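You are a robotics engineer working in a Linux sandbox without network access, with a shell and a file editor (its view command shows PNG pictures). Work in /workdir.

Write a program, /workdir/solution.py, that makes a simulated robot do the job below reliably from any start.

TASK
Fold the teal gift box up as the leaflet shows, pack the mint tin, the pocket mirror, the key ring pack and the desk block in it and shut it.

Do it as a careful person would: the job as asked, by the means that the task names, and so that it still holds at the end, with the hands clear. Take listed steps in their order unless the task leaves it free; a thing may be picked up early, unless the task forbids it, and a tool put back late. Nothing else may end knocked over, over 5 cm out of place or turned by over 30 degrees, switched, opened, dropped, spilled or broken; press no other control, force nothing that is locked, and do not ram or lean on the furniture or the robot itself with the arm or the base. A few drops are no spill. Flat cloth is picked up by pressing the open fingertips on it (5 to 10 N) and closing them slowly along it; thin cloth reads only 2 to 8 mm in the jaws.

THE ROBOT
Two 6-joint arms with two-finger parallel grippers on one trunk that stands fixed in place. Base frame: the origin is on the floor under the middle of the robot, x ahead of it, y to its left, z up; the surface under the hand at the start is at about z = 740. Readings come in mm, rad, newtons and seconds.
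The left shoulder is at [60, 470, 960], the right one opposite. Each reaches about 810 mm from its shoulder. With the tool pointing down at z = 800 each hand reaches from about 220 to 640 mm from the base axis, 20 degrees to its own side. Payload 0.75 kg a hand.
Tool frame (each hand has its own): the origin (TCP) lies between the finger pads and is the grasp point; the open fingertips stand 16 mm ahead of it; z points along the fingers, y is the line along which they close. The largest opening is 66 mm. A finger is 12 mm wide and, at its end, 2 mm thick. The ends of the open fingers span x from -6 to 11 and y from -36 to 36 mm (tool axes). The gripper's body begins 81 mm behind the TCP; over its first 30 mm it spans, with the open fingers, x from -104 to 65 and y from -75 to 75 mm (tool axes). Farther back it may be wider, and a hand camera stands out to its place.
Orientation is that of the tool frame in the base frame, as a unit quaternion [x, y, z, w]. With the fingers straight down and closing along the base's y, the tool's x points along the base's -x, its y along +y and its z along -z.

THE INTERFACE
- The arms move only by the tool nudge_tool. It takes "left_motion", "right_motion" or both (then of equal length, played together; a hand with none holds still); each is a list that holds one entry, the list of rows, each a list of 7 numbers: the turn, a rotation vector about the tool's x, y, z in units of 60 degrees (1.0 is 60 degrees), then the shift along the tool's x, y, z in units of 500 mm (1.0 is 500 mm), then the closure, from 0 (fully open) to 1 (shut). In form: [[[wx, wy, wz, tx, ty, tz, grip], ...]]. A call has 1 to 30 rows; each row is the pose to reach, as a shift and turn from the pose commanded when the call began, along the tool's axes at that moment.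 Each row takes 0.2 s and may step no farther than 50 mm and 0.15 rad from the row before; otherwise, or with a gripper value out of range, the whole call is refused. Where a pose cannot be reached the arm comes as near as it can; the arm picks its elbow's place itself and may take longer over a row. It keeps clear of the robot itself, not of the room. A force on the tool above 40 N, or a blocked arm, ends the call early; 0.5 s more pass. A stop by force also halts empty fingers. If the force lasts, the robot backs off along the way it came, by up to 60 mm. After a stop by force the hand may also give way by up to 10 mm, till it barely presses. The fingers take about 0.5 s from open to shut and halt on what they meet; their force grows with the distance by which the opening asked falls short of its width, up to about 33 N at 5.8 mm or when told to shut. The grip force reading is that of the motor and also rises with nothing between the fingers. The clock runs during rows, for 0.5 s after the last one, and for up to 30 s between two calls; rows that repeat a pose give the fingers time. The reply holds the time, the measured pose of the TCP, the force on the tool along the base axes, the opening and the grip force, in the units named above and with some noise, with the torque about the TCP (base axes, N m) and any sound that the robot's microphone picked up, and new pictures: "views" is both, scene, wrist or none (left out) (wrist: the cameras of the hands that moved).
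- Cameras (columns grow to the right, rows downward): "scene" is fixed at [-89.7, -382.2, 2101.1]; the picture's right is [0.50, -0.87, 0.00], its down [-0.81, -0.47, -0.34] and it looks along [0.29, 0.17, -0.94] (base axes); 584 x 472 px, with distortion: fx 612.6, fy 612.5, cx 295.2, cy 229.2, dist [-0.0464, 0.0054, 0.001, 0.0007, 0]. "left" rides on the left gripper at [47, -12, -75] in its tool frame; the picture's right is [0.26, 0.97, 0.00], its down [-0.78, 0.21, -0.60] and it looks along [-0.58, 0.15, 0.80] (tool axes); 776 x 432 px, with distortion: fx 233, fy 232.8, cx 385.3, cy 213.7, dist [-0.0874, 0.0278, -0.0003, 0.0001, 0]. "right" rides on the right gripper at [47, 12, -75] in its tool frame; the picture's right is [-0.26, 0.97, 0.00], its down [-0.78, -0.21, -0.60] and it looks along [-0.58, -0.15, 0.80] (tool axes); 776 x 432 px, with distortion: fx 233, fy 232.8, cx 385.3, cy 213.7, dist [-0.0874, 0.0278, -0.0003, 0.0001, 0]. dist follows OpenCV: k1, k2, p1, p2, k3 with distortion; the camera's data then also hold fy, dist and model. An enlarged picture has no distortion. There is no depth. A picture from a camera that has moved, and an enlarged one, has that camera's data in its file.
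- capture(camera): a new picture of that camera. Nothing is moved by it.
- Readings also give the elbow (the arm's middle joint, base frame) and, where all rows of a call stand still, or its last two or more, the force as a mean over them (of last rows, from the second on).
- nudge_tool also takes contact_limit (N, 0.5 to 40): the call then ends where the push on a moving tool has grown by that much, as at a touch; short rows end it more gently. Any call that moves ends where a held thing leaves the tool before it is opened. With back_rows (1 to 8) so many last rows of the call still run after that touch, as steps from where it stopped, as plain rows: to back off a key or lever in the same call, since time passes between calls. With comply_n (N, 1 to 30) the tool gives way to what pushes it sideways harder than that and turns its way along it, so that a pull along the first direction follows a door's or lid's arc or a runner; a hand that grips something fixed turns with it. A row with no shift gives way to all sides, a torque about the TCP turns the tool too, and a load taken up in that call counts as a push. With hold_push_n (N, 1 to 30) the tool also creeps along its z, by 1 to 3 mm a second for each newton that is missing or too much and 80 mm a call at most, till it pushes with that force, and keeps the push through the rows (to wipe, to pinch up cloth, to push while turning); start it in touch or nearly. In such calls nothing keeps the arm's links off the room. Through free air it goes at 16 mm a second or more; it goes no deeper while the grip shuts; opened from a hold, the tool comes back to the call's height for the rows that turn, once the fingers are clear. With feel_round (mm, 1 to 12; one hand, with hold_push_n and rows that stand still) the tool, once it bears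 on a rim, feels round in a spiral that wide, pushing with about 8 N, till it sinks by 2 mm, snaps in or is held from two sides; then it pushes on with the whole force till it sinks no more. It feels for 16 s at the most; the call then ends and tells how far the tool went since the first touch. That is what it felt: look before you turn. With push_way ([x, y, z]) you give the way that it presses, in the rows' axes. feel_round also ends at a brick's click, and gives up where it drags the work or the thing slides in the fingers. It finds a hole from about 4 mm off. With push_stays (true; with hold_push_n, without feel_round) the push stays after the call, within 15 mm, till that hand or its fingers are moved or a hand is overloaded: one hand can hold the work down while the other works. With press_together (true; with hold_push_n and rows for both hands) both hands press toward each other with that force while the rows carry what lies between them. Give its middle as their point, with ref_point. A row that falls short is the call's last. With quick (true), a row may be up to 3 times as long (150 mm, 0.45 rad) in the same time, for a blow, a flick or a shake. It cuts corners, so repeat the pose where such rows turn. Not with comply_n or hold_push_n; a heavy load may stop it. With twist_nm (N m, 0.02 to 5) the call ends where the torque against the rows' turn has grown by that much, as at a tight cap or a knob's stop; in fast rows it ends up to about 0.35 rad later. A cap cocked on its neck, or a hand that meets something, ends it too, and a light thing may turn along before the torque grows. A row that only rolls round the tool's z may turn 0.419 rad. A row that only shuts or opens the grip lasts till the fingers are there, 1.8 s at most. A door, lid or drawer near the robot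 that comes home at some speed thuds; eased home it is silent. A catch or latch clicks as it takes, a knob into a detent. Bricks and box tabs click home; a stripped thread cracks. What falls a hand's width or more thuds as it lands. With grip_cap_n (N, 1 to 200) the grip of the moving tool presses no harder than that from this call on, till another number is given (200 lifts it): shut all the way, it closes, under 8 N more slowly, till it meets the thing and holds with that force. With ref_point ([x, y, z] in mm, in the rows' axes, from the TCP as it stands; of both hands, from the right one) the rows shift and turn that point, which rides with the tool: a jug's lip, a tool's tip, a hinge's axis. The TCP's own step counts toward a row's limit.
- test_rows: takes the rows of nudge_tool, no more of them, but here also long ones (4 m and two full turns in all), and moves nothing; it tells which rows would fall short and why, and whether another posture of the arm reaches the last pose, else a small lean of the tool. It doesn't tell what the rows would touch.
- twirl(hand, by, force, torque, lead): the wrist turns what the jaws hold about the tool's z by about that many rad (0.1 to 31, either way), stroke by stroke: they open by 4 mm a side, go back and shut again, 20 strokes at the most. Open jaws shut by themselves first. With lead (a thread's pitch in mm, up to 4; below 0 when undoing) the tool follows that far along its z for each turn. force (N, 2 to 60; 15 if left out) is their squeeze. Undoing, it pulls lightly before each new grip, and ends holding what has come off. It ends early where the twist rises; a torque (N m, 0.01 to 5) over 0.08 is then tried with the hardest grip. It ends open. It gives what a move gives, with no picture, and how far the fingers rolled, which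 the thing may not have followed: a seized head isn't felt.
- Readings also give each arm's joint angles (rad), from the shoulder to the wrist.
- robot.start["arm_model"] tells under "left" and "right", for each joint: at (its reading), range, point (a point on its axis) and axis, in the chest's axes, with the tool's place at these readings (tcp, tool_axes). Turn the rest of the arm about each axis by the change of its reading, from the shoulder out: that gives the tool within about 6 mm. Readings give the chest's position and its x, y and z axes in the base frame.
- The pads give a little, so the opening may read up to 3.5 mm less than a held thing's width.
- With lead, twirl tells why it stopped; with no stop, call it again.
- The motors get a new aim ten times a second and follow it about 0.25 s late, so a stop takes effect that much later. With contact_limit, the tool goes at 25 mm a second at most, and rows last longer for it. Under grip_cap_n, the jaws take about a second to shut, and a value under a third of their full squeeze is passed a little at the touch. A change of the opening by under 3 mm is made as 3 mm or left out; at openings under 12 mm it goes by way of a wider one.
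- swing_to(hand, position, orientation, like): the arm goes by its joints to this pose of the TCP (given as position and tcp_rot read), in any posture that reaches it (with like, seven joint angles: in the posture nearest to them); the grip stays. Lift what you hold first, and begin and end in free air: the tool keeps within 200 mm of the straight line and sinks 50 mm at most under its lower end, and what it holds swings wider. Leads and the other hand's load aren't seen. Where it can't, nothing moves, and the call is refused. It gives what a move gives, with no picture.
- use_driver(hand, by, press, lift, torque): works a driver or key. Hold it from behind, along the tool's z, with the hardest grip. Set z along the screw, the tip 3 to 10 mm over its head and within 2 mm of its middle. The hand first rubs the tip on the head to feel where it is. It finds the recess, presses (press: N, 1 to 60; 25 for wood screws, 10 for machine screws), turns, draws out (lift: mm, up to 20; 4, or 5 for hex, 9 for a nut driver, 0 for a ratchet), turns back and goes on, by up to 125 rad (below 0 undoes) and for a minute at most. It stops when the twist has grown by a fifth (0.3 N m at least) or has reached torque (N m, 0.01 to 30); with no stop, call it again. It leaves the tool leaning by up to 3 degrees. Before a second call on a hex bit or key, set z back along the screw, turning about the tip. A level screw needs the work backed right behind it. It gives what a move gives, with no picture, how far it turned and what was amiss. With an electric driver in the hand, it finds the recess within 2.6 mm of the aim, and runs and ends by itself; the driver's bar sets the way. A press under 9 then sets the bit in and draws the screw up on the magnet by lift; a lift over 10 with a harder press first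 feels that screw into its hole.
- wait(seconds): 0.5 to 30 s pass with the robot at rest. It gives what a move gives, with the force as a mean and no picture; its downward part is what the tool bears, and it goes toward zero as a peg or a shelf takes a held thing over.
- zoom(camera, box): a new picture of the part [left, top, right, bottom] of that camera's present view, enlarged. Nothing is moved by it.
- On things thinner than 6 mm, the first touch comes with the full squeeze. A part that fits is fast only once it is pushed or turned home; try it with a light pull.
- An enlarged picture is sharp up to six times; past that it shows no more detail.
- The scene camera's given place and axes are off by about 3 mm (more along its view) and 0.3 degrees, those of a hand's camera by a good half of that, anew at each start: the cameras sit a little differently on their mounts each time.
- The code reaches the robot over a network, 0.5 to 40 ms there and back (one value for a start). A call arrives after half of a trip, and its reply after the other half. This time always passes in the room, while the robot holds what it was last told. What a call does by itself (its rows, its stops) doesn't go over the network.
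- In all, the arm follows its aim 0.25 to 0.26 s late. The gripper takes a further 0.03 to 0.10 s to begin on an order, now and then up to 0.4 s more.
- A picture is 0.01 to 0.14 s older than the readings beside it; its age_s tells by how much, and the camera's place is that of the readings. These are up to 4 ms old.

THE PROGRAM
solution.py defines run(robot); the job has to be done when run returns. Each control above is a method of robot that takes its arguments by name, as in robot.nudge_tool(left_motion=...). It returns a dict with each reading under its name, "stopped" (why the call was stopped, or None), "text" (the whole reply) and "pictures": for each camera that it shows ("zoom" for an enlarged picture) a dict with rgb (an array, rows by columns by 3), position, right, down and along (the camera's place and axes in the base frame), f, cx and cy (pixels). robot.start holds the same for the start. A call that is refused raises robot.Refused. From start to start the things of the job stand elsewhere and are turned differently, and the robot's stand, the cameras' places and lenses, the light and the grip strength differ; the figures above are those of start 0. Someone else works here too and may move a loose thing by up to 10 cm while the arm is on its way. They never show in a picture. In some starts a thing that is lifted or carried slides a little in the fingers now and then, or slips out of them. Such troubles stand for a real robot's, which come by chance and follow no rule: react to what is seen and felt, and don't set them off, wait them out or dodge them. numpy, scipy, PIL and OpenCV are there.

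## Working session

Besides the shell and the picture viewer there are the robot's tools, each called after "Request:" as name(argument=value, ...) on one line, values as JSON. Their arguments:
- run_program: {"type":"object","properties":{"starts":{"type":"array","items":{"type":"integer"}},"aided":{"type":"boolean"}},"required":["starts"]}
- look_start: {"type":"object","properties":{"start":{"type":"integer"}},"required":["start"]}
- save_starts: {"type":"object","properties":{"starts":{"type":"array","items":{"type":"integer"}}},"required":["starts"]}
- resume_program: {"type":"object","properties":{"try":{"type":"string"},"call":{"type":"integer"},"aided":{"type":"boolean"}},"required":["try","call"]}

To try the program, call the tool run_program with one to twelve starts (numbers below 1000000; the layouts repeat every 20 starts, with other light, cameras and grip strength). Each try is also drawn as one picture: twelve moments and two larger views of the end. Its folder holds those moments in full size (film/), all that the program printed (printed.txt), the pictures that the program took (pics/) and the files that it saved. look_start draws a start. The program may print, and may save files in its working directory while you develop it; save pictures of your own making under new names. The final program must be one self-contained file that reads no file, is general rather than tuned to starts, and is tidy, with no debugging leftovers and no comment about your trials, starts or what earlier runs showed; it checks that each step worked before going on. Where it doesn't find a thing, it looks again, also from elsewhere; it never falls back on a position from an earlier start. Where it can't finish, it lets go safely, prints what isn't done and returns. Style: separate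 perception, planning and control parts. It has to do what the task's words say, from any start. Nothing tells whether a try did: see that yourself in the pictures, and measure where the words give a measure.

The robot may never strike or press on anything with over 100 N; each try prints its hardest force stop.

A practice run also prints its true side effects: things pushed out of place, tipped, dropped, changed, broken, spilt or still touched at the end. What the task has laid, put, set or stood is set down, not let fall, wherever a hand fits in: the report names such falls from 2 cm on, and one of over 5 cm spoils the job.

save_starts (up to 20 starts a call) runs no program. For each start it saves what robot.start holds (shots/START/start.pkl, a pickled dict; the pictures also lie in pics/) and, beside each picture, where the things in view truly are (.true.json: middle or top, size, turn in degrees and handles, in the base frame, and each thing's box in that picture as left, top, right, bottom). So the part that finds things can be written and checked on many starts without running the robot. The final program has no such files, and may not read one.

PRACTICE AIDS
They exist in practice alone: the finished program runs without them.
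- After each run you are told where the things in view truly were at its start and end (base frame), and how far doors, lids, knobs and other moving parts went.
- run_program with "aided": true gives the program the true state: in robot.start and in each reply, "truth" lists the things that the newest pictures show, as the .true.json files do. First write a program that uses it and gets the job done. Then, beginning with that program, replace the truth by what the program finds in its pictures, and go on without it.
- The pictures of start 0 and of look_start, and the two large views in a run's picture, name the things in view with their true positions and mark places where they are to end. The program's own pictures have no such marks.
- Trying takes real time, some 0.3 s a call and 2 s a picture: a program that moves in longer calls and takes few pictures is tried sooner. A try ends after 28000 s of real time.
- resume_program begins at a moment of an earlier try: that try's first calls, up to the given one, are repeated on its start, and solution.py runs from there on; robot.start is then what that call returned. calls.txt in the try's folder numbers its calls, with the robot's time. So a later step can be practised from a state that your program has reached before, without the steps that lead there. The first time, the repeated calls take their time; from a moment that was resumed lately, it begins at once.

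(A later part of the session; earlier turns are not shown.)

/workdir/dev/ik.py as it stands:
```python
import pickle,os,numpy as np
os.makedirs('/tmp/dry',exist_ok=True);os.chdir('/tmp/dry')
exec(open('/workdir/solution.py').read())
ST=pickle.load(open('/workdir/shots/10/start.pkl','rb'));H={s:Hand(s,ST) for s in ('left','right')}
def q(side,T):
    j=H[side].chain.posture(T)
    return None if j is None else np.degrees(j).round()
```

```bash
cd /workdir && cat src/30_perception.py; cat dev/harness.py dev/x1.py dev/b.sh dev/l.sh
```

```text
# ============================================================================
# Perception: the box
#
# The card's faces are teal and its cut edges tan. The model is cast into the
# pictures, and moved and folded until its teal parts cover those that are seen.
# ============================================================================

Solid = namedtuple('Solid', 'panel outline normals offsets teal')
FOLDS = [name for name in PANELS if name != 'base']


def make_solid(panel, outline, hole=False):
    """A convex piece of card as bounding planes, each of them teal or not."""
    edges = np.roll(outline, -1, 0) - outline
    sides = np.cross(edges, UP) / norm(edges, axis=1, keepdims=True)
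    offsets = (sides * outline).sum(1)
    creases = np.array([other.crease for name, other in PANELS.items()
                        if panel in (name, other.parent)])
    joined = np.abs(creases @ sides.T - offsets).min(0) < 0.1
    return Solid(panel, outline, np.vstack([UP, -UP, sides]),
                 np.r_[CARD + 0.05 * hole, 0.05 * hole, offsets],
                 np.r_[True, True, joined] & (not hole))


def make_solids():
    solids = [make_solid(name, panel.outline) for name, panel in PANELS.items()]
    for sign in (1, -1):
        for panel, outline in (('inner wall', TAB), ('base', SLOT)):
            points = np.array([[sign * x, y, 0.0] for x, y in outline[::sign]])
            solids.append(make_solid(panel, points, hole=outline is SLOT))
    return solids


def make_rims():
    """Points along both faces of every solid's outline, with their tangents and solids."""
    rims = []
    for index, solid in enumerate(SOLIDS):
        for start, end in zip(solid.outline, np.roll(solid.outline, -1, 0)):
            count = int(norm(end - start) / 5)
            rims += [(start + (end - start) * (i + 0.5) / count + height * UP, unit(end - start), index)
                     for i in range(count) for height in (0, CARD)]
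    return [np.array(column) for column in zip(*rims)]


def carried_by(names):
    """The indices of the solids that move when these creases fold."""
    def carried(panel):
        return panel is not None and (panel in names or carried(PANELS[panel].parent))

    return [index for index, solid in enumerate(SOLIDS) if carried(solid.panel)]


def all_but(indices):
    return [index for index in range(len(SOLIDS)) if index not in indices]


SOLIDS = make_solids()
RIM_POINTS, RIM_TANGENTS, RIM_SOLIDS = make_rims()


def camera_pose(picture):
    axes = np.stack([picture['right'], picture['down'], picture['along']], 1)
    return pose(picture['position'], Rotation.from_matrix(axes).as_matrix())


class View:
    """A picture with the pose of its camera, and how far off that pose may be.

    Its evidence is 1 on teal, -1 on the table and other light things, and 0 on
    the dark robot, which may hide either. Seams are the thin, speckled lines
    that cut edges draw across the teal.
    """

    def __init__(self, picture, eye, slack=(0.01, 0.001)):
        self.picture, self.eye = picture, eye
        self.slack = np.repeat(slack, 3)
        self.colours = cv2.GaussianBlur(picture['rgb'].astype(np.float32), (0, 0), 0.7)
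        red, green, blue = cv2.split(self.colours)
        teal = green - red > 0.18 * (green + red + 20)
        light = (red - blue > 0.2 * red + 8) | (red > 0.72 * np.percentile(red[::4, ::4], 92))
        teal, light, patch = teal.astype(np.uint8), light.astype(np.uint8), np.ones((9, 9))
        seams = (cv2.morphologyEx(teal, cv2.MORPH_CLOSE, patch) > teal) & cv2.dilate(light, patch)
        self.evidence = np.where(teal, 1, -1.0 * (light | seams)).astype(np.float32)
        self.seams = cv2.blur(cv2.dilate(seams, np.ones((5, 5))).astype(np.float32), (5, 5))
        self.contrast = green - red

    def pixels(self, points):
        """Where points show; those that the lens cannot take in land far outside."""
        local = (points - self.eye[:3, 3]) @ self.eye[:3, :3]
        x, y = (local[..., axis] / np.maximum(local[..., 2], 1e-3) for axis in (0, 1))
        k1, k2, p1, p2, k3 = self.picture.get('dist', np.zeros(5))
        square = np.minimum(x * x + y * y, 4)
        gain = 1 + square * (k1 + square * (k2 + square * k3))
        x, y = np.clip([x, y], -9, 9)
        column = x * gain + 2 * p1 * x * y + p2 * (square + 2 * x * x)
        row = y * gain + 2 * p2 * x * y + p1 * (square + 2 * y * y)
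        return np.stack([self.picture['cx'] + self.picture['f'] * column,
                         self.picture['cy'] + self.picture.get('fy', self.picture['f']) * row], -1)

    def shows(self, pixels, margin=3):
        size = np.array(self.evidence.shape[::-1])
        return ((pixels > margin) & (pixels < size - 1 - margin)).all(-1)


def sample(image, pixels):
    return cv2.remap(image, pixels.astype(np.float32), None, cv2.INTER_LINEAR)


def cast(frames, eye, rays, indices, behind=None):
    """For each ray from the eye: the inverse of its length to the card, the solid and its colour."""
    if behind is None:
        behind = np.zeros(len(rays), np.float32), np.full(len(rays), -1), np.zeros(len(rays), bool)
    nearness, owner, teal = (array.copy() for array in behind)
    rays = np.ascontiguousarray(rays.T, np.float32)
    for index in indices:
        solid = SOLIDS[index]
        frame = frames[solid.panel]
        normals = solid.normals @ frame[:3, :3].T
        clearance = normals @ (eye[:3, 3] - frame[:3, 3]) - solid.offsets + 1e-6
        rates = (normals / -clearance[:, None]).astype(np.float32) @ rays
        facing = clearance > 0
        entry = rates[facing].min(0, initial=np.inf)
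        hit = np.flatnonzero((entry > nearness) & (entry > rates[~facing].max(0)))
        nearness[hit], owner[hit] = entry[hit], index
        teal[hit] = solid.teal[facing][rates[:, hit][facing].argmin(0)]
    return nearness, owner, teal


def table_grid(centre, count, pitch):
    steps = np.arange(-count, count + 1) * pitch
    x, y = np.meshgrid(centre[0] + steps, centre[1] + steps)
    return np.stack([x, y, np.full(x.shape, centre[2])], -1)


def unknown_in(searches):
    return [name for options in searches for name in options[0]]


def locate(box, views, searches=(), reach=130, swing=18):
    """The box's pose to a few mm, by sliding its image over the pictures on the table's plane.

    Panels whose folds are still to be found may account for teal, but need not lie on it.
    """
    pitch, size = 5.0, 72
    margin, centre = int(reach / pitch), box.point(0, 90)
    loose = carried_by(unknown_in(searches))
    settings = [box.panel_frames(**options[round(share * (len(options) - 1))])
                for options in searches for share in (0, 0.3, 0.6, 1)]
    turns = np.arange(-swing, swing + 1, 2.0)
    offsets = table_grid(np.zeros(3), margin, pitch)
    scores = -0.3 * np.abs(turns)[:, None, None] - 0.1 * norm(offsets, axis=-1)
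    for view in views:
        seen = sample(view.evidence, view.pixels(table_grid(centre, size + margin, pitch)))
        seen = np.dstack([np.minimum(seen, 0), np.maximum(seen, 0)])
        rays = table_grid(centre, size, pitch).reshape(-1, 3) - view.eye[:3, 3]
        sure = cast(box.panel_frames(), view.eye, rays, all_but(loose))[2]
        possible = np.any([sure] + [cast(frames, view.eye, rays, loose)[2] for frames in settings], 0)
        drawn = np.stack([sure, possible], -1).reshape(2 * size + 1, -1, 2).astype(np.float32)
        for score, angle in zip(scores, turns):
            spin = cv2.getRotationMatrix2D((size, size), -angle, 1)
            score += cv2.matchTemplate(seen, cv2.warpAffine(drawn, spin, drawn.shape[:2]), cv2.TM_CCORR)
    best = np.unravel_index(scores.argmax(), scores.shape)
    return shifted(about(centre, turn(UP, turns[best[0]])) @ box.frame, offsets[best[1:]])


def best_folds(box, views, options):
    """Of several settings of some creases, the one that agrees best with the pictures."""
    moving = carried_by(options[0])
    settings = [box.panel_frames(**option) for option in options]
    corners = np.vstack([apply(frames[SOLIDS[index].panel], SOLIDS[index].outline)
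                         for frames in settings[::3] for index in moving])
    scores = -1e-3 * np.array([sum(abs(angle - box.angles[name]) for name, angle in option.items())
                               for option in options])
    for view in views:
        local = apply(inv(view.eye), corners)
        spread = np.clip(local[:, :2] / np.maximum(local[:, 2:], 1), [-1.7, -1], [1.7, 1])
        x, y = np.meshgrid(*np.linspace(spread.min(0), spread.max(0), 130).T)
        rays = np.stack([x, y, np.ones(x.shape)], -1) @ view.eye[:3, :3].T
        pixels = view.pixels(view.eye[:3, 3] + rays)
        evidence, seams = sample(view.evidence, pixels), sample(view.seams, pixels)
        rays, evidence, seams = (values[evidence != 0] for values in (rays, evidence, seams))
        rest = cast(settings[0], view.eye, rays, all_but(moving))
        for number, frames in enumerate(settings):
            _, owner, teal = cast(frames, view.eye, rays, moving, rest)
            scores[number] += evidence @ teal + 4 * seams @ ((owner >= 0) & ~teal)
    return options[scores.argmax()]


def teal_borders(box, view):
    """Rim points where the model's teal ends in a view, with the one-pixel step that leaves the teal."""
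    frames = box.panel_frames()
    placing = np.array([frames[solid.panel] for solid in SOLIDS])[RIM_SOLIDS]
    points = np.einsum('nij,nj->ni', placing[:, :3, :3], RIM_POINTS) + placing[:, :3, 3]
    tangents = np.einsum('nij,nj->ni', placing[:, :3, :3], RIM_TANGENTS)
    shown = view.shows(view.pixels(points))
    points, tangents, solids = points[shown], tangents[shown], RIM_SOLIDS[shown]
    rays = points - view.eye[:3, 3]
    across = np.cross(rays, tangents)
    across /= norm(across, axis=1, keepdims=True)
    across /= norm(view.pixels(points + across) - view.pixels(points), axis=1, keepdims=True)
    before, after = (cast(frames, view.eye, rays + step * across, all_but(())) for step in (-1.2, 1.2))
    border = (before[2] != after[2]) & ((before[1] == solids) | (after[1] == solids))
    across[after[2]] *= -1
    return points[border], across[border], solids[border]


def match_borders(box, view, radius):
    """The model's borders that are seen within so many pixels, and by how many they are missed."""
    points, across, solids = teal_borders(box, view)
    if not len(points):
        return points, across, solids, np.zeros(0)
    steps = np.arange(-radius - 2, radius + 2.1, 0.5)
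    start = view.pixels(points)
    pixels = start[:, None] + (view.pixels(points + across) - start)[:, None] * steps[:, None]
    evidence, contrast = sample(view.evidence, pixels), sample(view.contrast, pixels)
    drop = contrast[:, 3:-5] - contrast[:, 5:-3]
    ends = (evidence[:, :-8] > 0.5) & (np.minimum(evidence[:, 6:-2], evidence[:, 8:]) < -0.4)
    scores = drop * ends * (1 - 0.5 * (steps[4:-4] / radius) ** 2)
    best = scores.argmax(1)
    seen = np.flatnonzero((scores.max(1) > 5) & (best > 0) & (best < drop.shape[1] - 1))
    low, peak, high = (drop[seen, best[seen] + step] for step in (-1, 0, 1))
    between = np.clip((high - low) / np.maximum(2 * (2 * peak - low - high), 1e-3), -1, 1)
    return points[seen], across[seen], solids[seen], steps[4:-4][best[seen]] + 0.5 * between


Fit = namedtuple('Fit', 'box eyes covariance matches')


def refine(box, views, slack, radii):
    """Fit the box's pose, its folds and the cameras' poses to the borders that are seen.

    Slack tells how far off x, y, yaw and each of FOLDS may be.
    """
    sigma = np.concatenate([slack] + [view.slack for view in views])
    state = np.zeros(len(sigma))
    eyes, fitted = [view.eye for view in views], box
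    views = [copy.copy(view) for view in views]
    for radius in radii:
        levers, misses = [], []
        for number, view in enumerate(views):
            points, across, solids, miss = match_borders(fitted, view, radius)
            gradient = across / (across ** 2).sum(1, keepdims=True)

            def turning(origin):
                return np.radians(np.cross(points - origin, gradient))

            lever = np.zeros((len(points), len(sigma)))
            lever[:, :2], lever[:, 2] = gradient[:, :2], turning(fitted.frame[:3, 3])[:, 2]
            for column, (name, origin, axis) in enumerate(fitted.hinges(), 3):
                lever[:, column] = turning(origin) @ axis * np.isin(solids, carried_by([name]))
            first = len(slack) + 6 * number
            lever[:, first:first + 6] = -np.hstack([gradient, turning(view.eye[:3, 3])])
            levers.append(lever)
            misses.append(miss)
        lever, miss = np.vstack(levers), np.concatenate(misses)
        change = np.zeros(len(sigma))
        for scale in (0.6, 0.4, 0.3, 0.25, 0.25):
            weight = 1 / (1 + ((miss - lever @ change) / (scale * radius + 0.4)) ** 2) ** 2
            weighted = lever.T * weight / (0.3 * radius + 0.6) ** 2
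            information = weighted @ lever + np.diag(sigma ** -2.0)
            change = np.linalg.solve(information, weighted @ miss - state / sigma ** 2)
        state += change
        fitted = Box(shifted(box.frame @ pose(np.zeros(3), turn(UP, state[2])), [*state[:2], 0]),
                     {name: box.angles[name] + state[3 + i] for i, name in enumerate(FOLDS)})
        for view, eye, offset in zip(views, eyes, state[len(slack):].reshape(-1, 6)):
            view.eye = pose(eye[:3, 3] + offset[:3], from_rotvec(np.radians(offset[3:])) @ eye[:3, :3])
    return Fit(fitted, [view.eye for view in views], inv(information),
               [int((np.abs(miss) < 1.2).sum()) for miss in misses])


def fold_slack(box, unknown, give):
    """Creases that were never folded lie flat; the others give a little."""
    return [10 if name in unknown else give if abs(box.angles[name]) > 1 else 0.05 for name in FOLDS]


def track(box, views, searches):
    """Find the box again. Each search lists the settings that some creases may now have."""
    box = Box(locate(box, views, searches), box.angles)
    for radii, give in (((12, 8, 5, 4), 0.05), ((5, 3, 2, 2), 3)):
        for options in searches:
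            box.angles.update(best_folds(box, views, options))
        fit = refine(box, views, [10, 10, 3] + fold_slack(box, unknown_in(searches), give), radii)
        box, views = fit.box, [moved(view, eye) for view, eye in zip(views, fit.eyes)]
    return fit


def moved(view, eye):
    view = copy.copy(view)
    view.eye = eye
    return view


def angles_of(name, low, high):
    return [{name: float(angle)} for angle in range(low, high + 1, 2)]

# ---------------------------------------------------------------- dev harness
import glob, os, pickle, time, traceback
cv2.setNumThreads(1)
np.set_printoptions(precision=1, suppress=True, linewidth=170)
_LOG = open('out.txt', 'w')
def log(*a): print(*a, file=_LOG, flush=True)
def V(v, p=1): return '[' + ' '.join('%.*f' % (p, x) for x in np.ravel(v)) + ']'
class Proxy:
    def __init__(s, robot): s.r = robot; s.start = robot.start; s.n = 0; s.t = robot.start['time_s']; s.truth = {}; s.Refused = getattr(robot, 'Refused', KeyError)
    def __getattr__(s, name):
        def call(**k):
            r = getattr(s.r, name)(**k); s.n += 1; s.t = r.get('time_s', s.t)
            if r.get('pictures'): s.truth.update({tname(t): t for t in r.get('truth') or []})
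            t = [l[:130] for l in r.get('text', '').splitlines() if not l.startswith(('left_', 'right_', 'time_s', 'chest')) and len(l) > 3 and 'joints allow' not in l and 'stops so far' not in l and 'picture' not in l and '.png' not in l]
            if t and not r.get('pictures'): log('  TEXT', s.n, t)
            return r
        return call
def tname(t): return t['name'].replace('teal gift box', '').strip()
def short(n): return ''.join(w[0] for w in n.split())
def anc(n):
    p = PANELS[n].parent
    return [] if p in (None, 'base') else [p] + anc(p)
def truth_box(box, T):
    box = Box(box.frame, box.angles)
    for n in FOLDS:
        if n in T: box.angles[n] = T[n]['now']
    if '' in T: box.frame = table_pose(*T['']['centre'][:2], T['']['yaw'])
    if 'lid' in T and 'back wall' not in T:
        d = apply(inv(box.frame), T['lid']['pivot']) - PANELS['back wall'].crease
        a = math.degrees(math.asin(np.clip(d[2] / 51.7, -1, 1))); box.angles['back wall'] = a if a < 55 else math.degrees(math.acos(np.clip(d[1] / 51.7, -1, 1)))
    x0 = np.r_[box.frame[:2, 3], heading(box.frame[:3, 0])]
    def res(x):
        b = Box(table_pose(*x), box.angles); F = b.panel_frames(); r = list((x - x0) * .001)
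        if '' in T: r += list(x[:2] - T['']['centre'][:2]) + [wrap(x[2] - T['']['yaw'])]
        for n in ('left side', 'right side', 'front wall', 'back wall'):
            if n in T:
                p = PANELS[n]; ax = b.direction(np.cross(p.outward, UP)); d = np.array(T[n]['pivot']) - apply(b.frame, p.crease)
                r += list((d - ax * (d @ ax) * n.endswith('side'))[:2])
        return r
    box.frame = table_pose(*least_squares(res, x0, loss='soft_l1').x)
    return box
def xyz(F): return np.r_[F[:2, 3], heading(F[:3, 0]) % 360]
def pack_view(v):
    p = dict(v.picture); p['rgb'] = cv2.imencode('.jpg', p['rgb'], [1, 97])[1]
    return p, v.eye, tuple(v.slack[[0, 3]])
_track = track
def track(box, views, searches):
    fit = _track(box, views, searches)
    if len(views) > 1: track.last = (box, views, searches, fit)
    return fit
_look = Job.look
def dev_look(self, side, *searches):
    R = self.rig.robot; R.truth = {}
    try: return _look(self, side, *searches)
    finally:
        box, views, searches, fit = track.last; tb = truth_box(self.box, R.truth); A = self.box.angles
        pickle.dump(dict(prior=(box.frame, box.angles), views=[pack_view(v) for v in views], searches=searches, truth=(tb.frame, tb.angles), seen=[n for n in R.truth if n in PANELS], side=side), open('look_%04d.pkl' % R.n, 'wb'))
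        unk = [n for o in searches for n in o[0]]; d = xyz(self.box.frame) - xyz(tb.frame)
        txt = ' '.join('%s=%.0f%s' % (short(n), A[n], '(%.0f!)' % tb.angles[n] if abs(A[n] - tb.angles[n]) > 2.5 else '') for n in FOLDS if n in unk and abs(A[n]) + abs(tb.angles[n]) > 1 or abs(A[n] - tb.angles[n]) > 4)
        log('t%.0f c%d %s' % (R.t, R.n, side[0]), V(xyz(self.box.frame), 0), 'e' + V(d), 'z%.1f' % (fit.eyes[0] - views[0].eye)[2, 3], fit.matches, txt)
Job.look = dev_look
_guard = Job.guard
@contextlib.contextmanager
def dev_guard(self, *sides):
    with _guard(self, *sides):
        try: yield
        except Stopped as e:
            log('  STOP c%d' % self.rig.robot.n, [f.name for f in traceback.extract_tb(e.__traceback__)][1:4], str(e)[:60]); raise
Job.guard = dev_guard
_send = Rig.send
_TR = open('trace.txt', 'w')
def dev_send(self, rows, **k):
    n0 = self.robot.n
    try: _send(self, rows, **k)
    finally:
        st = [f.name for f in traceback.extract_stack()[:-1] if f.name not in ('move', '<module>', 'run', 'dev_look')][-2:]
        print('c%d' % self.robot.n, '/'.join(st), *['%s e%s F%s w%.1f s%.0f' % (s[0], V((h.tool - h.aimed_tool)[:3, 3]), V(h.force, 0), h.width, h.squeeze) for s, h in self.hands.items() if s in rows], file=_TR, flush=True)
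Rig.send = dev_send
_hv = Job.hand_view
def dev_hand_view(self, side):
    v = _hv(self, side); R = self.rig.robot
    if traceback.extract_stack()[-2].name != 'look' or traceback.extract_stack()[-4].name == 'pack':
        pickle.dump(dict(view=pack_view(v), truth={n: R.truth[n] for n in R.truth if n in ITEMS}, box=self.box.frame, by=traceback.extract_stack()[-2].name), open('item_%04d.pkl' % R.n, 'wb'))
    return v
Job.hand_view = dev_hand_view
def sight_text(n, s):
    t = _R.truth.get(n); sp = ITEMS[n].spin
    return '%s %.2f ' % (n[:4], s.score) + (V([s.x - t['centre'][0], s.y - t['centre'][1], (s.yaw - t['yaw'] + sp / 2) % sp - sp / 2], 0) if t else V(s[1:], 0))
_fi, _fn = find_items, find_item_near
def find_items(*a):
    F = _fi(*a); log('  c%d survey' % _R.n, *[sight_text(n, s) for n, s in F.items()]); return F
def find_item_near(view, name, *a, **k):
    s = _fn(view, name, *a, **k); log('  c%d near' % _R.n, sight_text(name, s)); return s
_ip = Job.is_packed
def dev_is_packed(self, name, view):
    x = _ip(self, name, view); s = item_candidates([view], name, self.box.point(*ITEMS[name].slot), 14, 1.0)[0]; t = _R.truth.get(name)
    print('   packed?', name[:4], '%.2f' % s.score, V(apply(inv(self.box.frame), [s.x, s.y, 0])[:2], 0), 'true', V(apply(inv(truth_box(self.box, _R.truth).frame), t['centre']), 0) if t else '', file=_LOG, end='\n' if name == list(ITEMS)[-1] else '')
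    return x
Job.is_packed = dev_is_packed
_cal = calibrate
def calibrate(chains, S, c):
    arms, sc = _cal(chains, S, c); pickle.dump((S, c, {k: vars(v) for k, v in chains.items()}) if 0 else ([tuple(s) for s in S], c, {k: vars(v) for k, v in chains.items()}), open('cal.pkl', 'wb'))
    E = np.array([(chains[s.side].forward(s.joints + arms[s.side][0]) @ s.mount @ arms[s.side][1] - sc @ s.eye)[:3, 3] for s in S])
    calibrate.text = 'cal n=%d ' % len(S) + ' '.join(k[0] + V(np.degrees(a[0])) + V(a[1][:3, 3]) for k, a in arms.items()) + ' scene' + V(apply(sc, c) - c) + ' res' + V(E.std(0))
    return arms, sc
def ckpt(job, name):
    R = job.rig.robot
    d = {k: v for k, v in vars(job).items() if k not in ('rig', 'hands', 'box', 'scene', 'sights')}
    H = {s: ({k: v for k, v in vars(h).items() if k != 'chain'}, vars(h.chain)) for s, h in job.hands.items()}
    pickle.dump(dict(job=d, hands=H, box=vars(job.box), t=R.t, n=R.n, scene=job.scene.picture, new=1), open(f'ck_{name}.pkl', 'wb')); log('CKPT', name, 'call', R.n, 't %.0f' % R.t, 'wall %.0f cpu %.0f' % (time.time() - T0, time.process_time()))
def load(job, d, R):
    vars(job).update(d['job']); job.rig = Rig.__new__(Rig); job.rig.robot = R; job.rig.clicks = 0; job.rig.hands = job.hands = {}
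    for s, (v, c) in d['hands'].items():
        h = job.hands[s] = Hand.__new__(Hand); vars(h).update(v); h.chain = Chain.__new__(Chain); vars(h.chain).update(c)
    job.box = Box(None); vars(job.box).update(d['box']); R.n = d['n']; job.scene = View(d['scene'], camera_pose(d['scene'])); job.sights = {}
def begin(robot):
    global _R
    R = _R = Proxy(robot)
    if robot.start['time_s'] == 0: return Job(R), None
    for f in ([DRY] if 'DRY' in globals() else sorted(glob.glob('/workdir/runs/*/ck_*.pkl'))[::-1]):
        d = pickle.load(open(f, 'rb'))
        if 'new' in d and ('DRY' in globals() or abs(d['t'] - R.t) < 2.5 and all(np.allclose(d['hands'][s][0]['reading'][:3, 3], robot.start[s + '_position'], atol=.6) for s in ('left', 'right'))):
            job = Job.__new__(Job); load(job, d, R); log('resumed', f); return job, os.path.basename(f)[3:-4]
    raise RuntimeError('no checkpoint')
def stages(job): return [f for _, f in job.steps()]
def run(robot):
    global T0
    T0 = time.time(); job, done = begin(robot); S = stages(job); names = [f.__name__ for f in S]
    try:
        for f in S[names.index(done) + 1 if done in names else 0:]:
            f()
            if f.__name__ == 'find_blank': log(getattr(calibrate, 'text', ''))
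            ckpt(job, f.__name__)
        log('DONE')
    except Exception as e:
        log('FAILED', e if isinstance(e, GiveUp) else traceback.format_exc()[-700:])
        if 'DRY' in globals(): raise
    log('end wall %.0f' % (time.time() - T0))

def peek(job, tag, names=('front wall', 'wall top', 'inner wall', 'left side', 'right side', 'left front ear', 'right front ear'), side=None):
    if 'DRY' in globals(): return
    R = job.rig.robot; R.truth = {}
    job.scene_view()
    if side: job.rig.hand_picture(side)
    T = R.truth; log('   c%d %s' % (R.n, tag), *['%s=%.0f' % (short(n), T[n]['now']) for n in names if n in T], V(T['']['centre'], 0) if '' in T else '', *['%s e%s F%.0f w%.1f' % (s[0], V((h.tool - h.aimed_tool)[:3, 3], 0), h.force[2], h.width) for s, h in job.hands.items()])
def after(name, f):
    o = getattr(Job, name)
    def w(j, *a, **k):
        x = o(j, *a, **k); f(j, x, *a); return x
    w.__name__ = name; setattr(Job, name, w)
after('work_front', lambda j, x, *a: peek(j, 'front', side='left'))
after('feel_ridge', lambda j, x: peek(j, 'ridge %s' % x, side='right'))
_move = Rig.move
def dev_move(self, *a, **k):
    _move(self, *a, **k)
    if traceback.extract_stack()[-2].name == 'press_tabs': peek(_J, 'tabs', names=('front wall', 'wall top', 'inner wall'))
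Rig.move = dev_move
def stages(job):
    global _J
    _J = job
    return [f for _, f in job.steps()]
#!/bin/bash
cd /workdir; cat src/*.py dev/harness.py "$@" > solution.py
#!/bin/bash
# l.sh run_dir from_ckpt [to_ckpt] : compact log
sed -n "/CKPT $2/,/CKPT ${3:-zzz}/p" /workdir/runs/$1/out.txt | grep -v "TEXT.*stopped in row" | sed "s/stopped in row/row/; s/'//g; s/the force on the tool pas.*/FORCE/; s/ lfe=9[01]//; s/ rfe=9[01]//" | cut -c1-${W:-150}
```

```bash
cd /workdir && cat src/10_geometry.py src/35_items.py; cat dev/t5.py dev/ed.py; ls runs | tail -8
```

```text
"""Fold the teal gift box, pack the four items in it and shut it.

Lengths are in mm, forces in N, angles in degrees (joint angles in rad).
Parts: geometry, the box model, perception, planning, control and the job.
"""
import contextlib
import copy
import itertools
import math
import re
from collections import namedtuple

import cv2
import numpy as np
from scipy.optimize import least_squares
from scipy.spatial.transform import Rotation

# ============================================================================
# Geometry
# ============================================================================

TABLE = 740.0
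X, Y, UP = np.eye(3)
inv = np.linalg.inv
norm = np.linalg.norm


def sin(degrees):
    return math.sin(math.radians(degrees))


def cos(degrees):
    return math.cos(math.radians(degrees))


def wrap(degrees):
    return (degrees + 180) % 360 - 180


def unit(vector):
    return np.asarray(vector, float) / norm(vector)


def heading(vector):
    return math.degrees(math.atan2(vector[1], vector[0]))


def from_rotvec(vector):
    return cv2.Rodrigues(np.asarray(vector, float))[0]


def to_rotvec(rotation):
    return Rotation.from_matrix(rotation).as_rotvec()


def turn(axis, degrees):
    return from_rotvec(unit(axis) * math.radians(degrees))


def pose(position, rotation):
    result = np.eye(4)
    result[:3, :3], result[:3, 3] = rotation, position
    return result


def table_pose(x, y, yaw):
    return pose([x, y, TABLE], turn(UP, yaw))


def about(point, rotation):
    """The motion that applies a rotation about a point."""
    return pose(point - rotation @ point, rotation)


def twist(vector):
    return pose(vector[:3], from_rotvec(vector[3:]))


def shifted(frame, offset):
    return pose(frame[:3, 3] + offset, frame[:3, :3])


def apply(frame, points):
    return np.asarray(points, float) @ frame[:3, :3].T + frame[:3, 3]


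def blend(start, end, share):
    swing = to_rotvec(start[:3, :3].T @ end[:3, :3])
    return pose(start[:3, 3] + (end[:3, 3] - start[:3, 3]) * share,
                start[:3, :3] @ from_rotvec(swing * share))


def gap(start, end):
    """Distance (mm) and turn (rad) between two poses."""
    return (norm(end[:3, 3] - start[:3, 3]),
            norm(to_rotvec(start[:3, :3].T @ end[:3, :3])))



# ============================================================================
# Perception: the items
#
# Glare washes their colours out, so they are told by the outlines of their
# tops. An item's frame has x across its narrow way.
# ============================================================================

Item = namedtuple('Item', 'width length spin slot')
Sight = namedtuple('Sight', 'score x y yaw')
ITEMS = {'pocket mirror': Item(56, 56, 30, (-33, 22)),
         'desk block': Item(46, 46, 90, (39, 26)),
         'mint tin': Item(44, 59, 180, (-39, -47)),
         'key ring pack': Item(42, 70, 180, (39, -43))}
ITEM_BOTTOM, ITEM_TOP = TABLE + 3.5, TABLE + 20
DIRECTIONS = 18
CLEARLY_SEEN = 0.42


def item_outline(item):
    """Points on the four sides of an item's top, and the headings of their normals."""
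    shares = np.linspace(-0.42, 0.42, 10)
    if item.spin < 90:
        normals = 90 * (np.arange(4)[:, None] + shares)
        return item.width / 2 * np.exp(1j * np.radians(normals)), normals
    across, along = item.width / 2 + 1j * item.length * shares, item.width * shares + 0.5j * item.length
    return np.array([across, along, -across, -along]), np.repeat([[0], [90], [0], [90]], len(shares), 1)


def finger_mask(view):
    """The dark parts of a hand camera's picture that reach its lower edge."""
    dark = cv2.morphologyEx((view.colours.max(2) < 75).astype(np.uint8), cv2.MORPH_OPEN, np.ones((5, 5)))
    labels = cv2.connectedComponents(dark)[1]
    fingers = np.isin(labels, labels[-1][labels[-1] > 0]).astype(np.uint8)
    return cv2.dilate(fingers, np.ones((7, 7)))


def edge_maps(view, grid, pitch):
    """How clear an edge runs across each direction at the grid's points, and which of them show."""
    pixels = view.pixels(grid)
    shown = sample(1 - finger_mask(view).astype(np.float32), pixels) > 0.99
    shown = cv2.erode(shown.astype(np.uint8), np.ones((3, 3))) > 0
    top = cv2.GaussianBlur(sample(view.colours, pixels), (0, 0), 0.7)
    dy, dx = np.gradient(top, pitch, axis=(0, 1))
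    xx, xy, yy = ((a * b).mean(2) for a, b in ((dx, dx), (dx, dy), (dy, dy)))
    maps = []
    for angle in np.arange(DIRECTIONS) * 180 / DIRECTIONS:
        power = np.abs(xx * cos(angle) ** 2 + xy * sin(2 * angle) + yy * sin(angle) ** 2)
        strength = np.sqrt(power)
        maps.append(np.where(shown, strength / (strength + 3) * (power / (xx + yy + 0.3)) ** 4, 0.3))
    return np.array(maps, np.float32), shown


def outline_scores(maps, item, yaws, pitch, margin):
    """For each yaw and place, how well an item's outline lies on edges; its weakest side counts most."""
    points, normals = item_outline(item)
    size = maps.shape[1] - 2 * margin
    scores = []
    for yaw in yaws:
        turned = points * np.exp(1j * math.radians(yaw)) / pitch
        columns, rows = (np.rint(part).astype(int) + margin for part in (turned.real, turned.imag))
        layers = np.rint((normals + yaw) * DIRECTIONS / 180).astype(int) % DIRECTIONS
        sides = np.array([sum(maps[layer, row:row + size, column:column + size]
                              for layer, row, column in zip(*side))
                          for side in zip(layers, rows, columns)]) / points.shape[1]
        scores.append(0.6 * sides.mean(0) + 0.4 * sides.min(0))
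    return np.array(scores)


def item_candidates(views, name, centre, reach, pitch, yaws=None):
    """The best few places for an item within reach of a point, best first."""
    item = ITEMS[name]
    if yaws is None:
        yaws = np.arange(0, item.spin, 5) if item.spin >= 90 else [0]
    count, margin = int(reach / pitch), math.ceil(42 / pitch)
    grid = table_grid([centre[0], centre[1], ITEM_TOP], count + margin, pitch)
    leeway = np.ones((2 * round(2.6 / pitch) + 1,) * 2) if len(views) > 1 else np.ones((1, 1))
    total, weights = 0, 1e-3
    for view in views:
        maps, shown = edge_maps(view, grid, pitch)
        scores = outline_scores(maps, item, yaws, pitch, margin)
        weight = cv2.blur(shown.astype(np.float32), (int(60 / pitch),) * 2)[margin:-margin, margin:-margin] ** 4
        total += weight * np.array([0.9 * cv2.dilate(score, leeway) + 0.1 * score for score in scores])
        weights += weight
    best, places = (total / weights).max(0), grid[margin:-margin, margin:-margin]
    sights = []
    for _ in range(4):
        row, column = np.unravel_index(best.argmax(), best.shape)
        sights.append(Sight(best[row, column], *places[row, column, :2], yaws[total[:, row, column].argmax()]))
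        best[norm(places - places[row, column], axis=-1) < 35] = 0
    return sights


def find_items(views, centre, reach):
    """The likeliest places of all items together, of which no two may overlap."""
    def merit(sights):
        crowded = sum(math.dist(a[1:3], b[1:3]) < 40 for a, b in itertools.combinations(sights, 2))
        return sum(sight.score for sight in sights) - crowded

    candidates = [item_candidates(views, name, centre, reach, 2.0) for name in ITEMS]
    return dict(zip(ITEMS, max(itertools.product(*candidates), key=merit)))


def find_item_near(view, name, sight, reach=16):
    """An item's exact place from close by."""
    yaws = sight.yaw + np.arange(-14, 15, 2) if ITEMS[name].spin >= 90 else [0]
    return item_candidates([view], name, sight[1:3], reach, 1.0, yaws)[0]


# ============================================================================
# Perception: the robot's own errors
# ============================================================================

Sighting = namedtuple('Sighting', 'side joints mount eye weight')


def sight_blank(box, view):
    """Where a hand's camera truly is, from its picture of the flat blank; None if unclear."""
    apparent = locate(box, [view], reach=60, swing=10)
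    view = moved(view, box.frame @ inv(apparent) @ view.eye)
    fit = refine(box, [view], np.full(3 + len(FOLDS), 0.001), (30, 20, 14, 10, 7, 5, 4, 3, 2, 2))
    if fit.matches[0] < 45:
        return None
    covariance = fit.covariance[-6:, -6:] + np.diag(np.repeat([0.5, 0.12], 3) ** 2)
    return fit.eyes[0], np.linalg.cholesky(inv(covariance)).T


def calibrate(chains, sightings, centre):
    """Each arm's joint offsets and camera mount, and the scene camera's error on the table."""
    sigma = np.r_[np.tile([0.04] * 6 + [1.5] * 3 + [0.004] * 3, len(chains)), 8, 8, 0.5]

    def unpack(values):
        arms = {side: (part[:6], twist(part[6:])) for side, part in zip(chains, values[:-3].reshape(-1, 12))}
        return arms, shifted(about(centre, turn(UP, values[-1])), [*values[-3:-1], 0])

    def misses(values):
        arms, scene = unpack(values)
        result = [values / sigma]
        for side, joints, mount, eye, weight in sightings:
            read = chains[side].forward(joints + arms[side][0]) @ mount @ arms[side][1]
            seen = scene @ eye
            swing = np.degrees(to_rotvec(read[:3, :3] @ seen[:3, :3].T))
            result.append(weight @ np.r_[(read - seen)[:3, 3], swing])
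        return np.concatenate(result)

    return unpack(least_squares(misses, np.zeros(len(sigma)), x_scale=sigma, loss='soft_l1', f_scale=3).x)
exec(open('dev/ik.py').read())
h=H['right']
def path(steps):
    j=h.chain.posture(steps[0].tool);out=[]
    for s in steps:
        if j is not None: j=h.chain.inverse(s.tool,j)
        if j is None: return None
        out.append(j)
    return np.array(out)
def rate(st,names,along,rolls=(0,10,20,30,40,48),deep=True):
    best=None
    for sign in (1,-1):
        S=FlapStroke(Box(st),names,along,sign)
        A=[S.step(5,r,S.span) for r in rolls];B=[S.step(2,r,CARD) for r in rolls];C=[S.leaning(a,0,1) for a in (75,90,100,110,120,130,150,160)]
        P=[path(x) for x in ((A,B,C) if deep else (A,B))]
        if any(p is None for p in P): continue
        Q=np.vstack(P);fe=0
        for j in Q:
            L=h.chain.jacobian(j)[1].T*[1e-3,1e-3,1e-3,1,1,1]
            M=np.linalg.inv(L)[:3]*(h.LAG/h.GIVE);fe=max(fe,norm(M))
        mx=min(s.tool[0,3] for s in A+B+(C if deep else []))
        r=(round(fe),sign,'J5min %.0f J3max %.0f J4 %.0f J6 %.0f..%.0f xmin %.0f'%(np.degrees(np.abs(Q[:,4]).min()),np.degrees(Q[:,2].max()),np.degrees(np.abs(Q[:,3]).max()),*np.degrees([Q[:,5].min(),Q[:,5].max()]),mx))
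        if best is None or np.abs(Q[:,5]).max()<best[0]: best=np.abs(Q[:,5]).max(),r
if __name__=='__main__':
    print('far',rate(FAR_SIDE,['left side'],0));print('near',rate(NEAR_SIDE,['right side'],-65));print('chain',rate(INNER_WALL,['wall top','inner wall'],0,deep=False))
    for st in ((355,-140,180),(380,-140,180),(405,-140,180),(405,-140,170),(405,-140,160),(380,-140,165),(430,-140,160),(405,-140,190),(380,-140,200),(405,-110,170)):
        T=table_pose(*st);print(st)
        print('   fw',rate(T,['left lid wing'],20),rate(T,['left lid wing'],45));print('   nw',rate(T,['right lid wing'],-28),'fl',rate(T,['lid flap'],-12,deep=False))
def sub(path, *pairs):
    s = open('/workdir/' + path).read()
    for a, b in zip(pairs[::2], pairs[1::2]):
        assert s.count(a) == 1, (s.count(a), a)
        s = s.replace(a, b)
    open('/workdir/' + path, 'w').write(s)
def between(path, start, end, new):
    s = open('/workdir/' + path).read()
    assert s.count(start) == 1, (s.count(start), start)
    i = s.index(start); j = s.index(end, i + 1) if end else len(s)
    open('/workdir/' + path, 'w').write(s[:i] + new + s[j:])
059_start3
059_start7
060_start0
060_start13
060_start15
060_start17
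060_start3
060_start7
```

```bash
cd /workdir && for s in 7 17; do echo == $s; W=190 dev/l.sh 060_start$s raise_front | grep -v "front fw" | head -50; done
```

```text
== 7
CKPT raise_front call 383 t 762 wall 1918 cpu 42
t765 c386 r [329 -204 179] e[-5.1 -3.9 -0.5] z-0.4 [80, 343] 
t775 c392 r [353 -139 180] e[-4.7 -4.3 -0.1] z-0.9 [58, 311] fw=50 wt=11 iw=55 rs=89 ls=80
t781 c396 l [353 -139 180] e[-4.3 -4.3 0.0] z1.9 [163, 251] fw=49 wt=13 iw=54 rs=89 ls=80
  STOP c399 [lock_front, double_front, w] row 30 (right hand): FORCE
t801 c408 l [354 -164 182] e[-5.3 -4.8 -0.2] z-0.0 [213, 204] fw=51 wt=13 iw=53(56!) rs=89 ls=80
t808 c412 r [354 -164 182] e[-4.9 -4.5 -0.5] z-0.1 [81, 375] 
t818 c418 r [354 -141 180] e[-4.3 -4.3 -0.1] z-0.6 [68, 318] fw=51 wt=11 iw=55 rs=89 ls=79
t823 c422 l [354 -141 180] e[-4.5 -4.2 0.1] z1.5 [153, 256] fw=51 wt=11 iw=56 rs=89 ls=79
t854 c440 r [356 -144 180] e[-3.6 -6.7 -0.4] z-0.5 [44, 228] ls=79(88!)
   c445 ridge False fw=90 wt=60 iw=120 ls=88 rs=89 [359 -138 741] l e[2 -2 6] F7 w8.3 r e[-6 -10 -20] F2 w0.0
   c447 tabs fw=90 wt=60 iw=120 [359 -138 741] l e[2 -3 6] F7 w8.3 r e[1 -2 -1] F-2 w0.0
   c449 tabs fw=90 wt=60 iw=120 [359 -138 741] l e[2 -3 6] F7 w8.3 r e[1 -2 1] F-1 w0.0
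t863 c451 r [356 -144 180] e[-3.6 -6.0 -0.4] z-0.7 [43, 222] ls=79(88!)
   c456 ridge False fw=90 wt=60 iw=120 ls=88 rs=89 [359 -138 741] l e[2 -3 6] F7 w8.3 r e[-6 -10 -23] F2 w0.0
   c458 tabs fw=90 wt=60 iw=120 [359 -138 741] l e[2 -3 6] F6 w8.3 r e[1 -2 -0] F-1 w0.0
   c460 tabs fw=90 wt=60 iw=120 [359 -138 741] l e[2 -3 6] F7 w8.3 r e[1 -2 1] F-2 w0.0
t872 c462 r [356 -145 180] e[-3.8 -6.3 -0.4] z-0.3 [43, 226] ls=79(88!)
   c467 ridge False fw=90 wt=60 iw=120 ls=88 rs=89 [359 -139 741] l e[2 -3 6] F7 w8.3 r e[-6 -9 -22] F2 w0.0
   c469 tabs fw=90 wt=60 iw=119 [359 -139 741] l e[2 -3 6] F6 w8.3 r e[1 -0 -3] F-2 w0.0
   c471 tabs fw=90 wt=60 iw=119 [359 -139 741] l e[2 -3 6] F7 w8.3 r e[1 -0 -2] F-2 w0.0
t892 c478 l [355 -144 181] e[-4.9 -5.7 -0.3] z-0.2 [141, 205] fw=51 wt=33 iw=74 rs=89 ls=89(86!)
t897 c482 r [355 -142 180] e[-4.5 -4.1 -0.5] z-0.8 [66, 308] fw=52 wt=36 iw=70 rs=89 ls=88(86!)
t903 c486 l [356 -144 181] e[-4.1 -6.2 -0.1] z1.7 [133, 242] fw=51 wt=33 iw=73 rs=89 ls=88(86!)
t935 c504 r [357 -144 181] e[-3.7 -6.5 -0.2] z-0.5 [46, 237] 
   c509 ridge False fw=90 wt=60 iw=120 ls=88 rs=89 [360 -139 742] l e[1 0 1] F2 w8.3 r e[-6 -9 -21] F2 w0.0
   c511 tabs fw=90 wt=60 iw=120 [360 -139 742] l e[1 0 1] F2 w8.3 r e[1 -3 -1] F-2 w0.0
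   c513 tabs fw=90 wt=60 iw=120 [360 -139 742] l e[1 -0 1] F2 w8.3 r e[1 -2 0] F-2 w0.0
t944 c515 r [356 -145 181] e[-3.3 -6.4 -0.4] z-0.6 [46, 229] 
   c520 ridge False fw=90 wt=60 iw=120 ls=88 rs=89 [360 -139 741] l e[1 -0 1] F2 w8.3 r e[-6 -9 -23] F3 w0.0
   c522 tabs fw=90 wt=60 iw=120 [360 -139 741] l e[1 -0 1] F3 w8.3 r e[1 -1 -2] F-2 w0.0
   c524 tabs fw=90 wt=60 iw=120 [360 -139 741] l e[1 -0 1] F2 w8.3 r e[1 -1 -1] F-2 w0.0
t953 c526 r [356 -145 181] e[-3.3 -5.6 -0.4] z-0.5 [48, 227] 
   c531 ridge False fw=90 wt=60 iw=120 ls=88 rs=89 [360 -139 741] l e[1 -1 1] F3 w8.3 r e[-6 -8 -21] F1 w0.0
   c533 tabs fw=90 wt=60 iw=120 [360 -139 741] l e[1 -1 1] F2 w8.3 r e[2 -1 -1] F-3 w0.0
   c535 tabs fw=90 wt=60 iw=120 [360 -139 741] l e[1 -1 1] F3 w8.3 r e[1 -0 -0] F-1 w0.0
t973 c542 l [355 -145 181] e[-4.9 -5.5 0.0] z-0.5 [154, 209] fw=51 wt=35 iw=73 rs=89 ls=90(86!)
t978 c546 r [355 -143 180] e[-4.3 -4.1 -0.1] z-0.7 [66, 303] fw=52 wt=36 iw=71 rs=89 ls=88(86!)
t984 c550 l [356 -145 181] e[-4.7 -6.1 -0.3] z1.3 [130, 262] fw=51 wt=33 iw=73 rs=89 ls=88(86!)
t1015 c568 r [354 -145 181] e[-4.1 -5.5 -0.5] z-0.5 [49, 226] 
   c573 ridge True fw=90 wt=60 iw=119 ls=88 rs=89 [358 -140 742] l e[-1 -1 -0] F0 w8.6 r e[-1 -1 -3] F17 w0.0
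   c575 tabs fw=90 wt=62 iw=118 [358 -140 742] l e[-1 -1 -0] F1 w8.6 r e[-19 -11 -37] F9 w0.0
   c577 tabs fw=90 wt=62 iw=118 [358 -141 741] l e[-1 -1 -1] F14 w8.6 r e[-19 -11 -37] F12 w0.0
   c579 tabs fw=90 wt=62 iw=118 [358 -141 741] l e[-3 -1 -6] F18 w9.0 r e[-19 -11 -38] F10 w0.0
   c582 tabs fw=90 wt=61 iw=118 [358 -141 741] l e[-3 -1 -4] F20 w9.0 r e[-20 -11 -38] F11 w0.0
   c585 tabs fw=90 wt=61 iw=118 [359 -139 741] l e[-3 -1 -3] F21 w9.0 r e[-2 2 -1] F-3 w0.0
   c587 tabs fw=90 wt=61 iw=119 [358 -138 753] l e[-3 2 -1] F-1 w9.0 r e[-2 2 -0] F-2 w0.0
t1047 c590 r [361 -148 180] e[2.9 -10.7 -0.9] z0.0 [0, 160] 
  STOP c590 [lock_front, double_front, press_tabs] the box is not where it was
t1054 c597 l [351 -146 181] e[-5.6 -5.9 0.0] z-0.5 [108, 237] fw=51 wt=34 iw=74 rs=89 ls=88
== 17
CKPT raise_front call 303 t 595 wall 1545 cpu 34
t597 c306 r [329 -205 180] e[-2.4 -0.3 0.1] z-0.2 [46, 397] wt=11(0!) iw=60(71!) rbe=71(76!)
t609 c312 r [354 -140 180] e[-1.4 -0.1 -0.4] z-1.2 [58, 347] fw=49 wt=13(0!) iw=57(71!) rs=82 ls=82 rbe=71(76!)
t614 c316 l [355 -140 180] e[-0.7 0.3 -0.3] z2.1 [185, 355] fw=48 wt=17(0!) iw=55(71!) rs=82 ls=82 rbe=71(76!)
t647 c335 r [356 -139 181] e[-1.8 1.2 0.3] z-0.3 [25, 320] rs=82(88!) ls=82(88!) rbe=71(76!)
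  STOP c335 [lock_front, double_front, press_tabs] the box is not where it was
FAILED d.command[:3, 3].tolist(),
        ^^^^^^^^^^^^^^^^^^^^^^^^^^^^^^^^^^^^^^^^^^^^^^^^^
        orientation=Rotation.from_matrix(hand.command[:3, :3]).as_quat().tolist(),
        ^^^^^^^^^^^^^^^^^^^^^^^^^^^^^^^^^^^^^^^^^^^^^^^^^^^^^^^^^^^^^^^^^^^^^^^^^^
        like=np.insert(hand.aim, 2, 0).tolist()))
        ^^^^^^^^^^^^^^^^^^^^^^^^^^^^^^^^^^^^^^^^
  File "solution.py", line 2098, in call
    r = getattr(s.r, name)(**k); s.n += 1; s.t = r.get(time_s, s.t)
    return self._answer()
           ~~~~~~~~~~~~^^
Refused: it found no way there; nothing moved

end wall 1731
```

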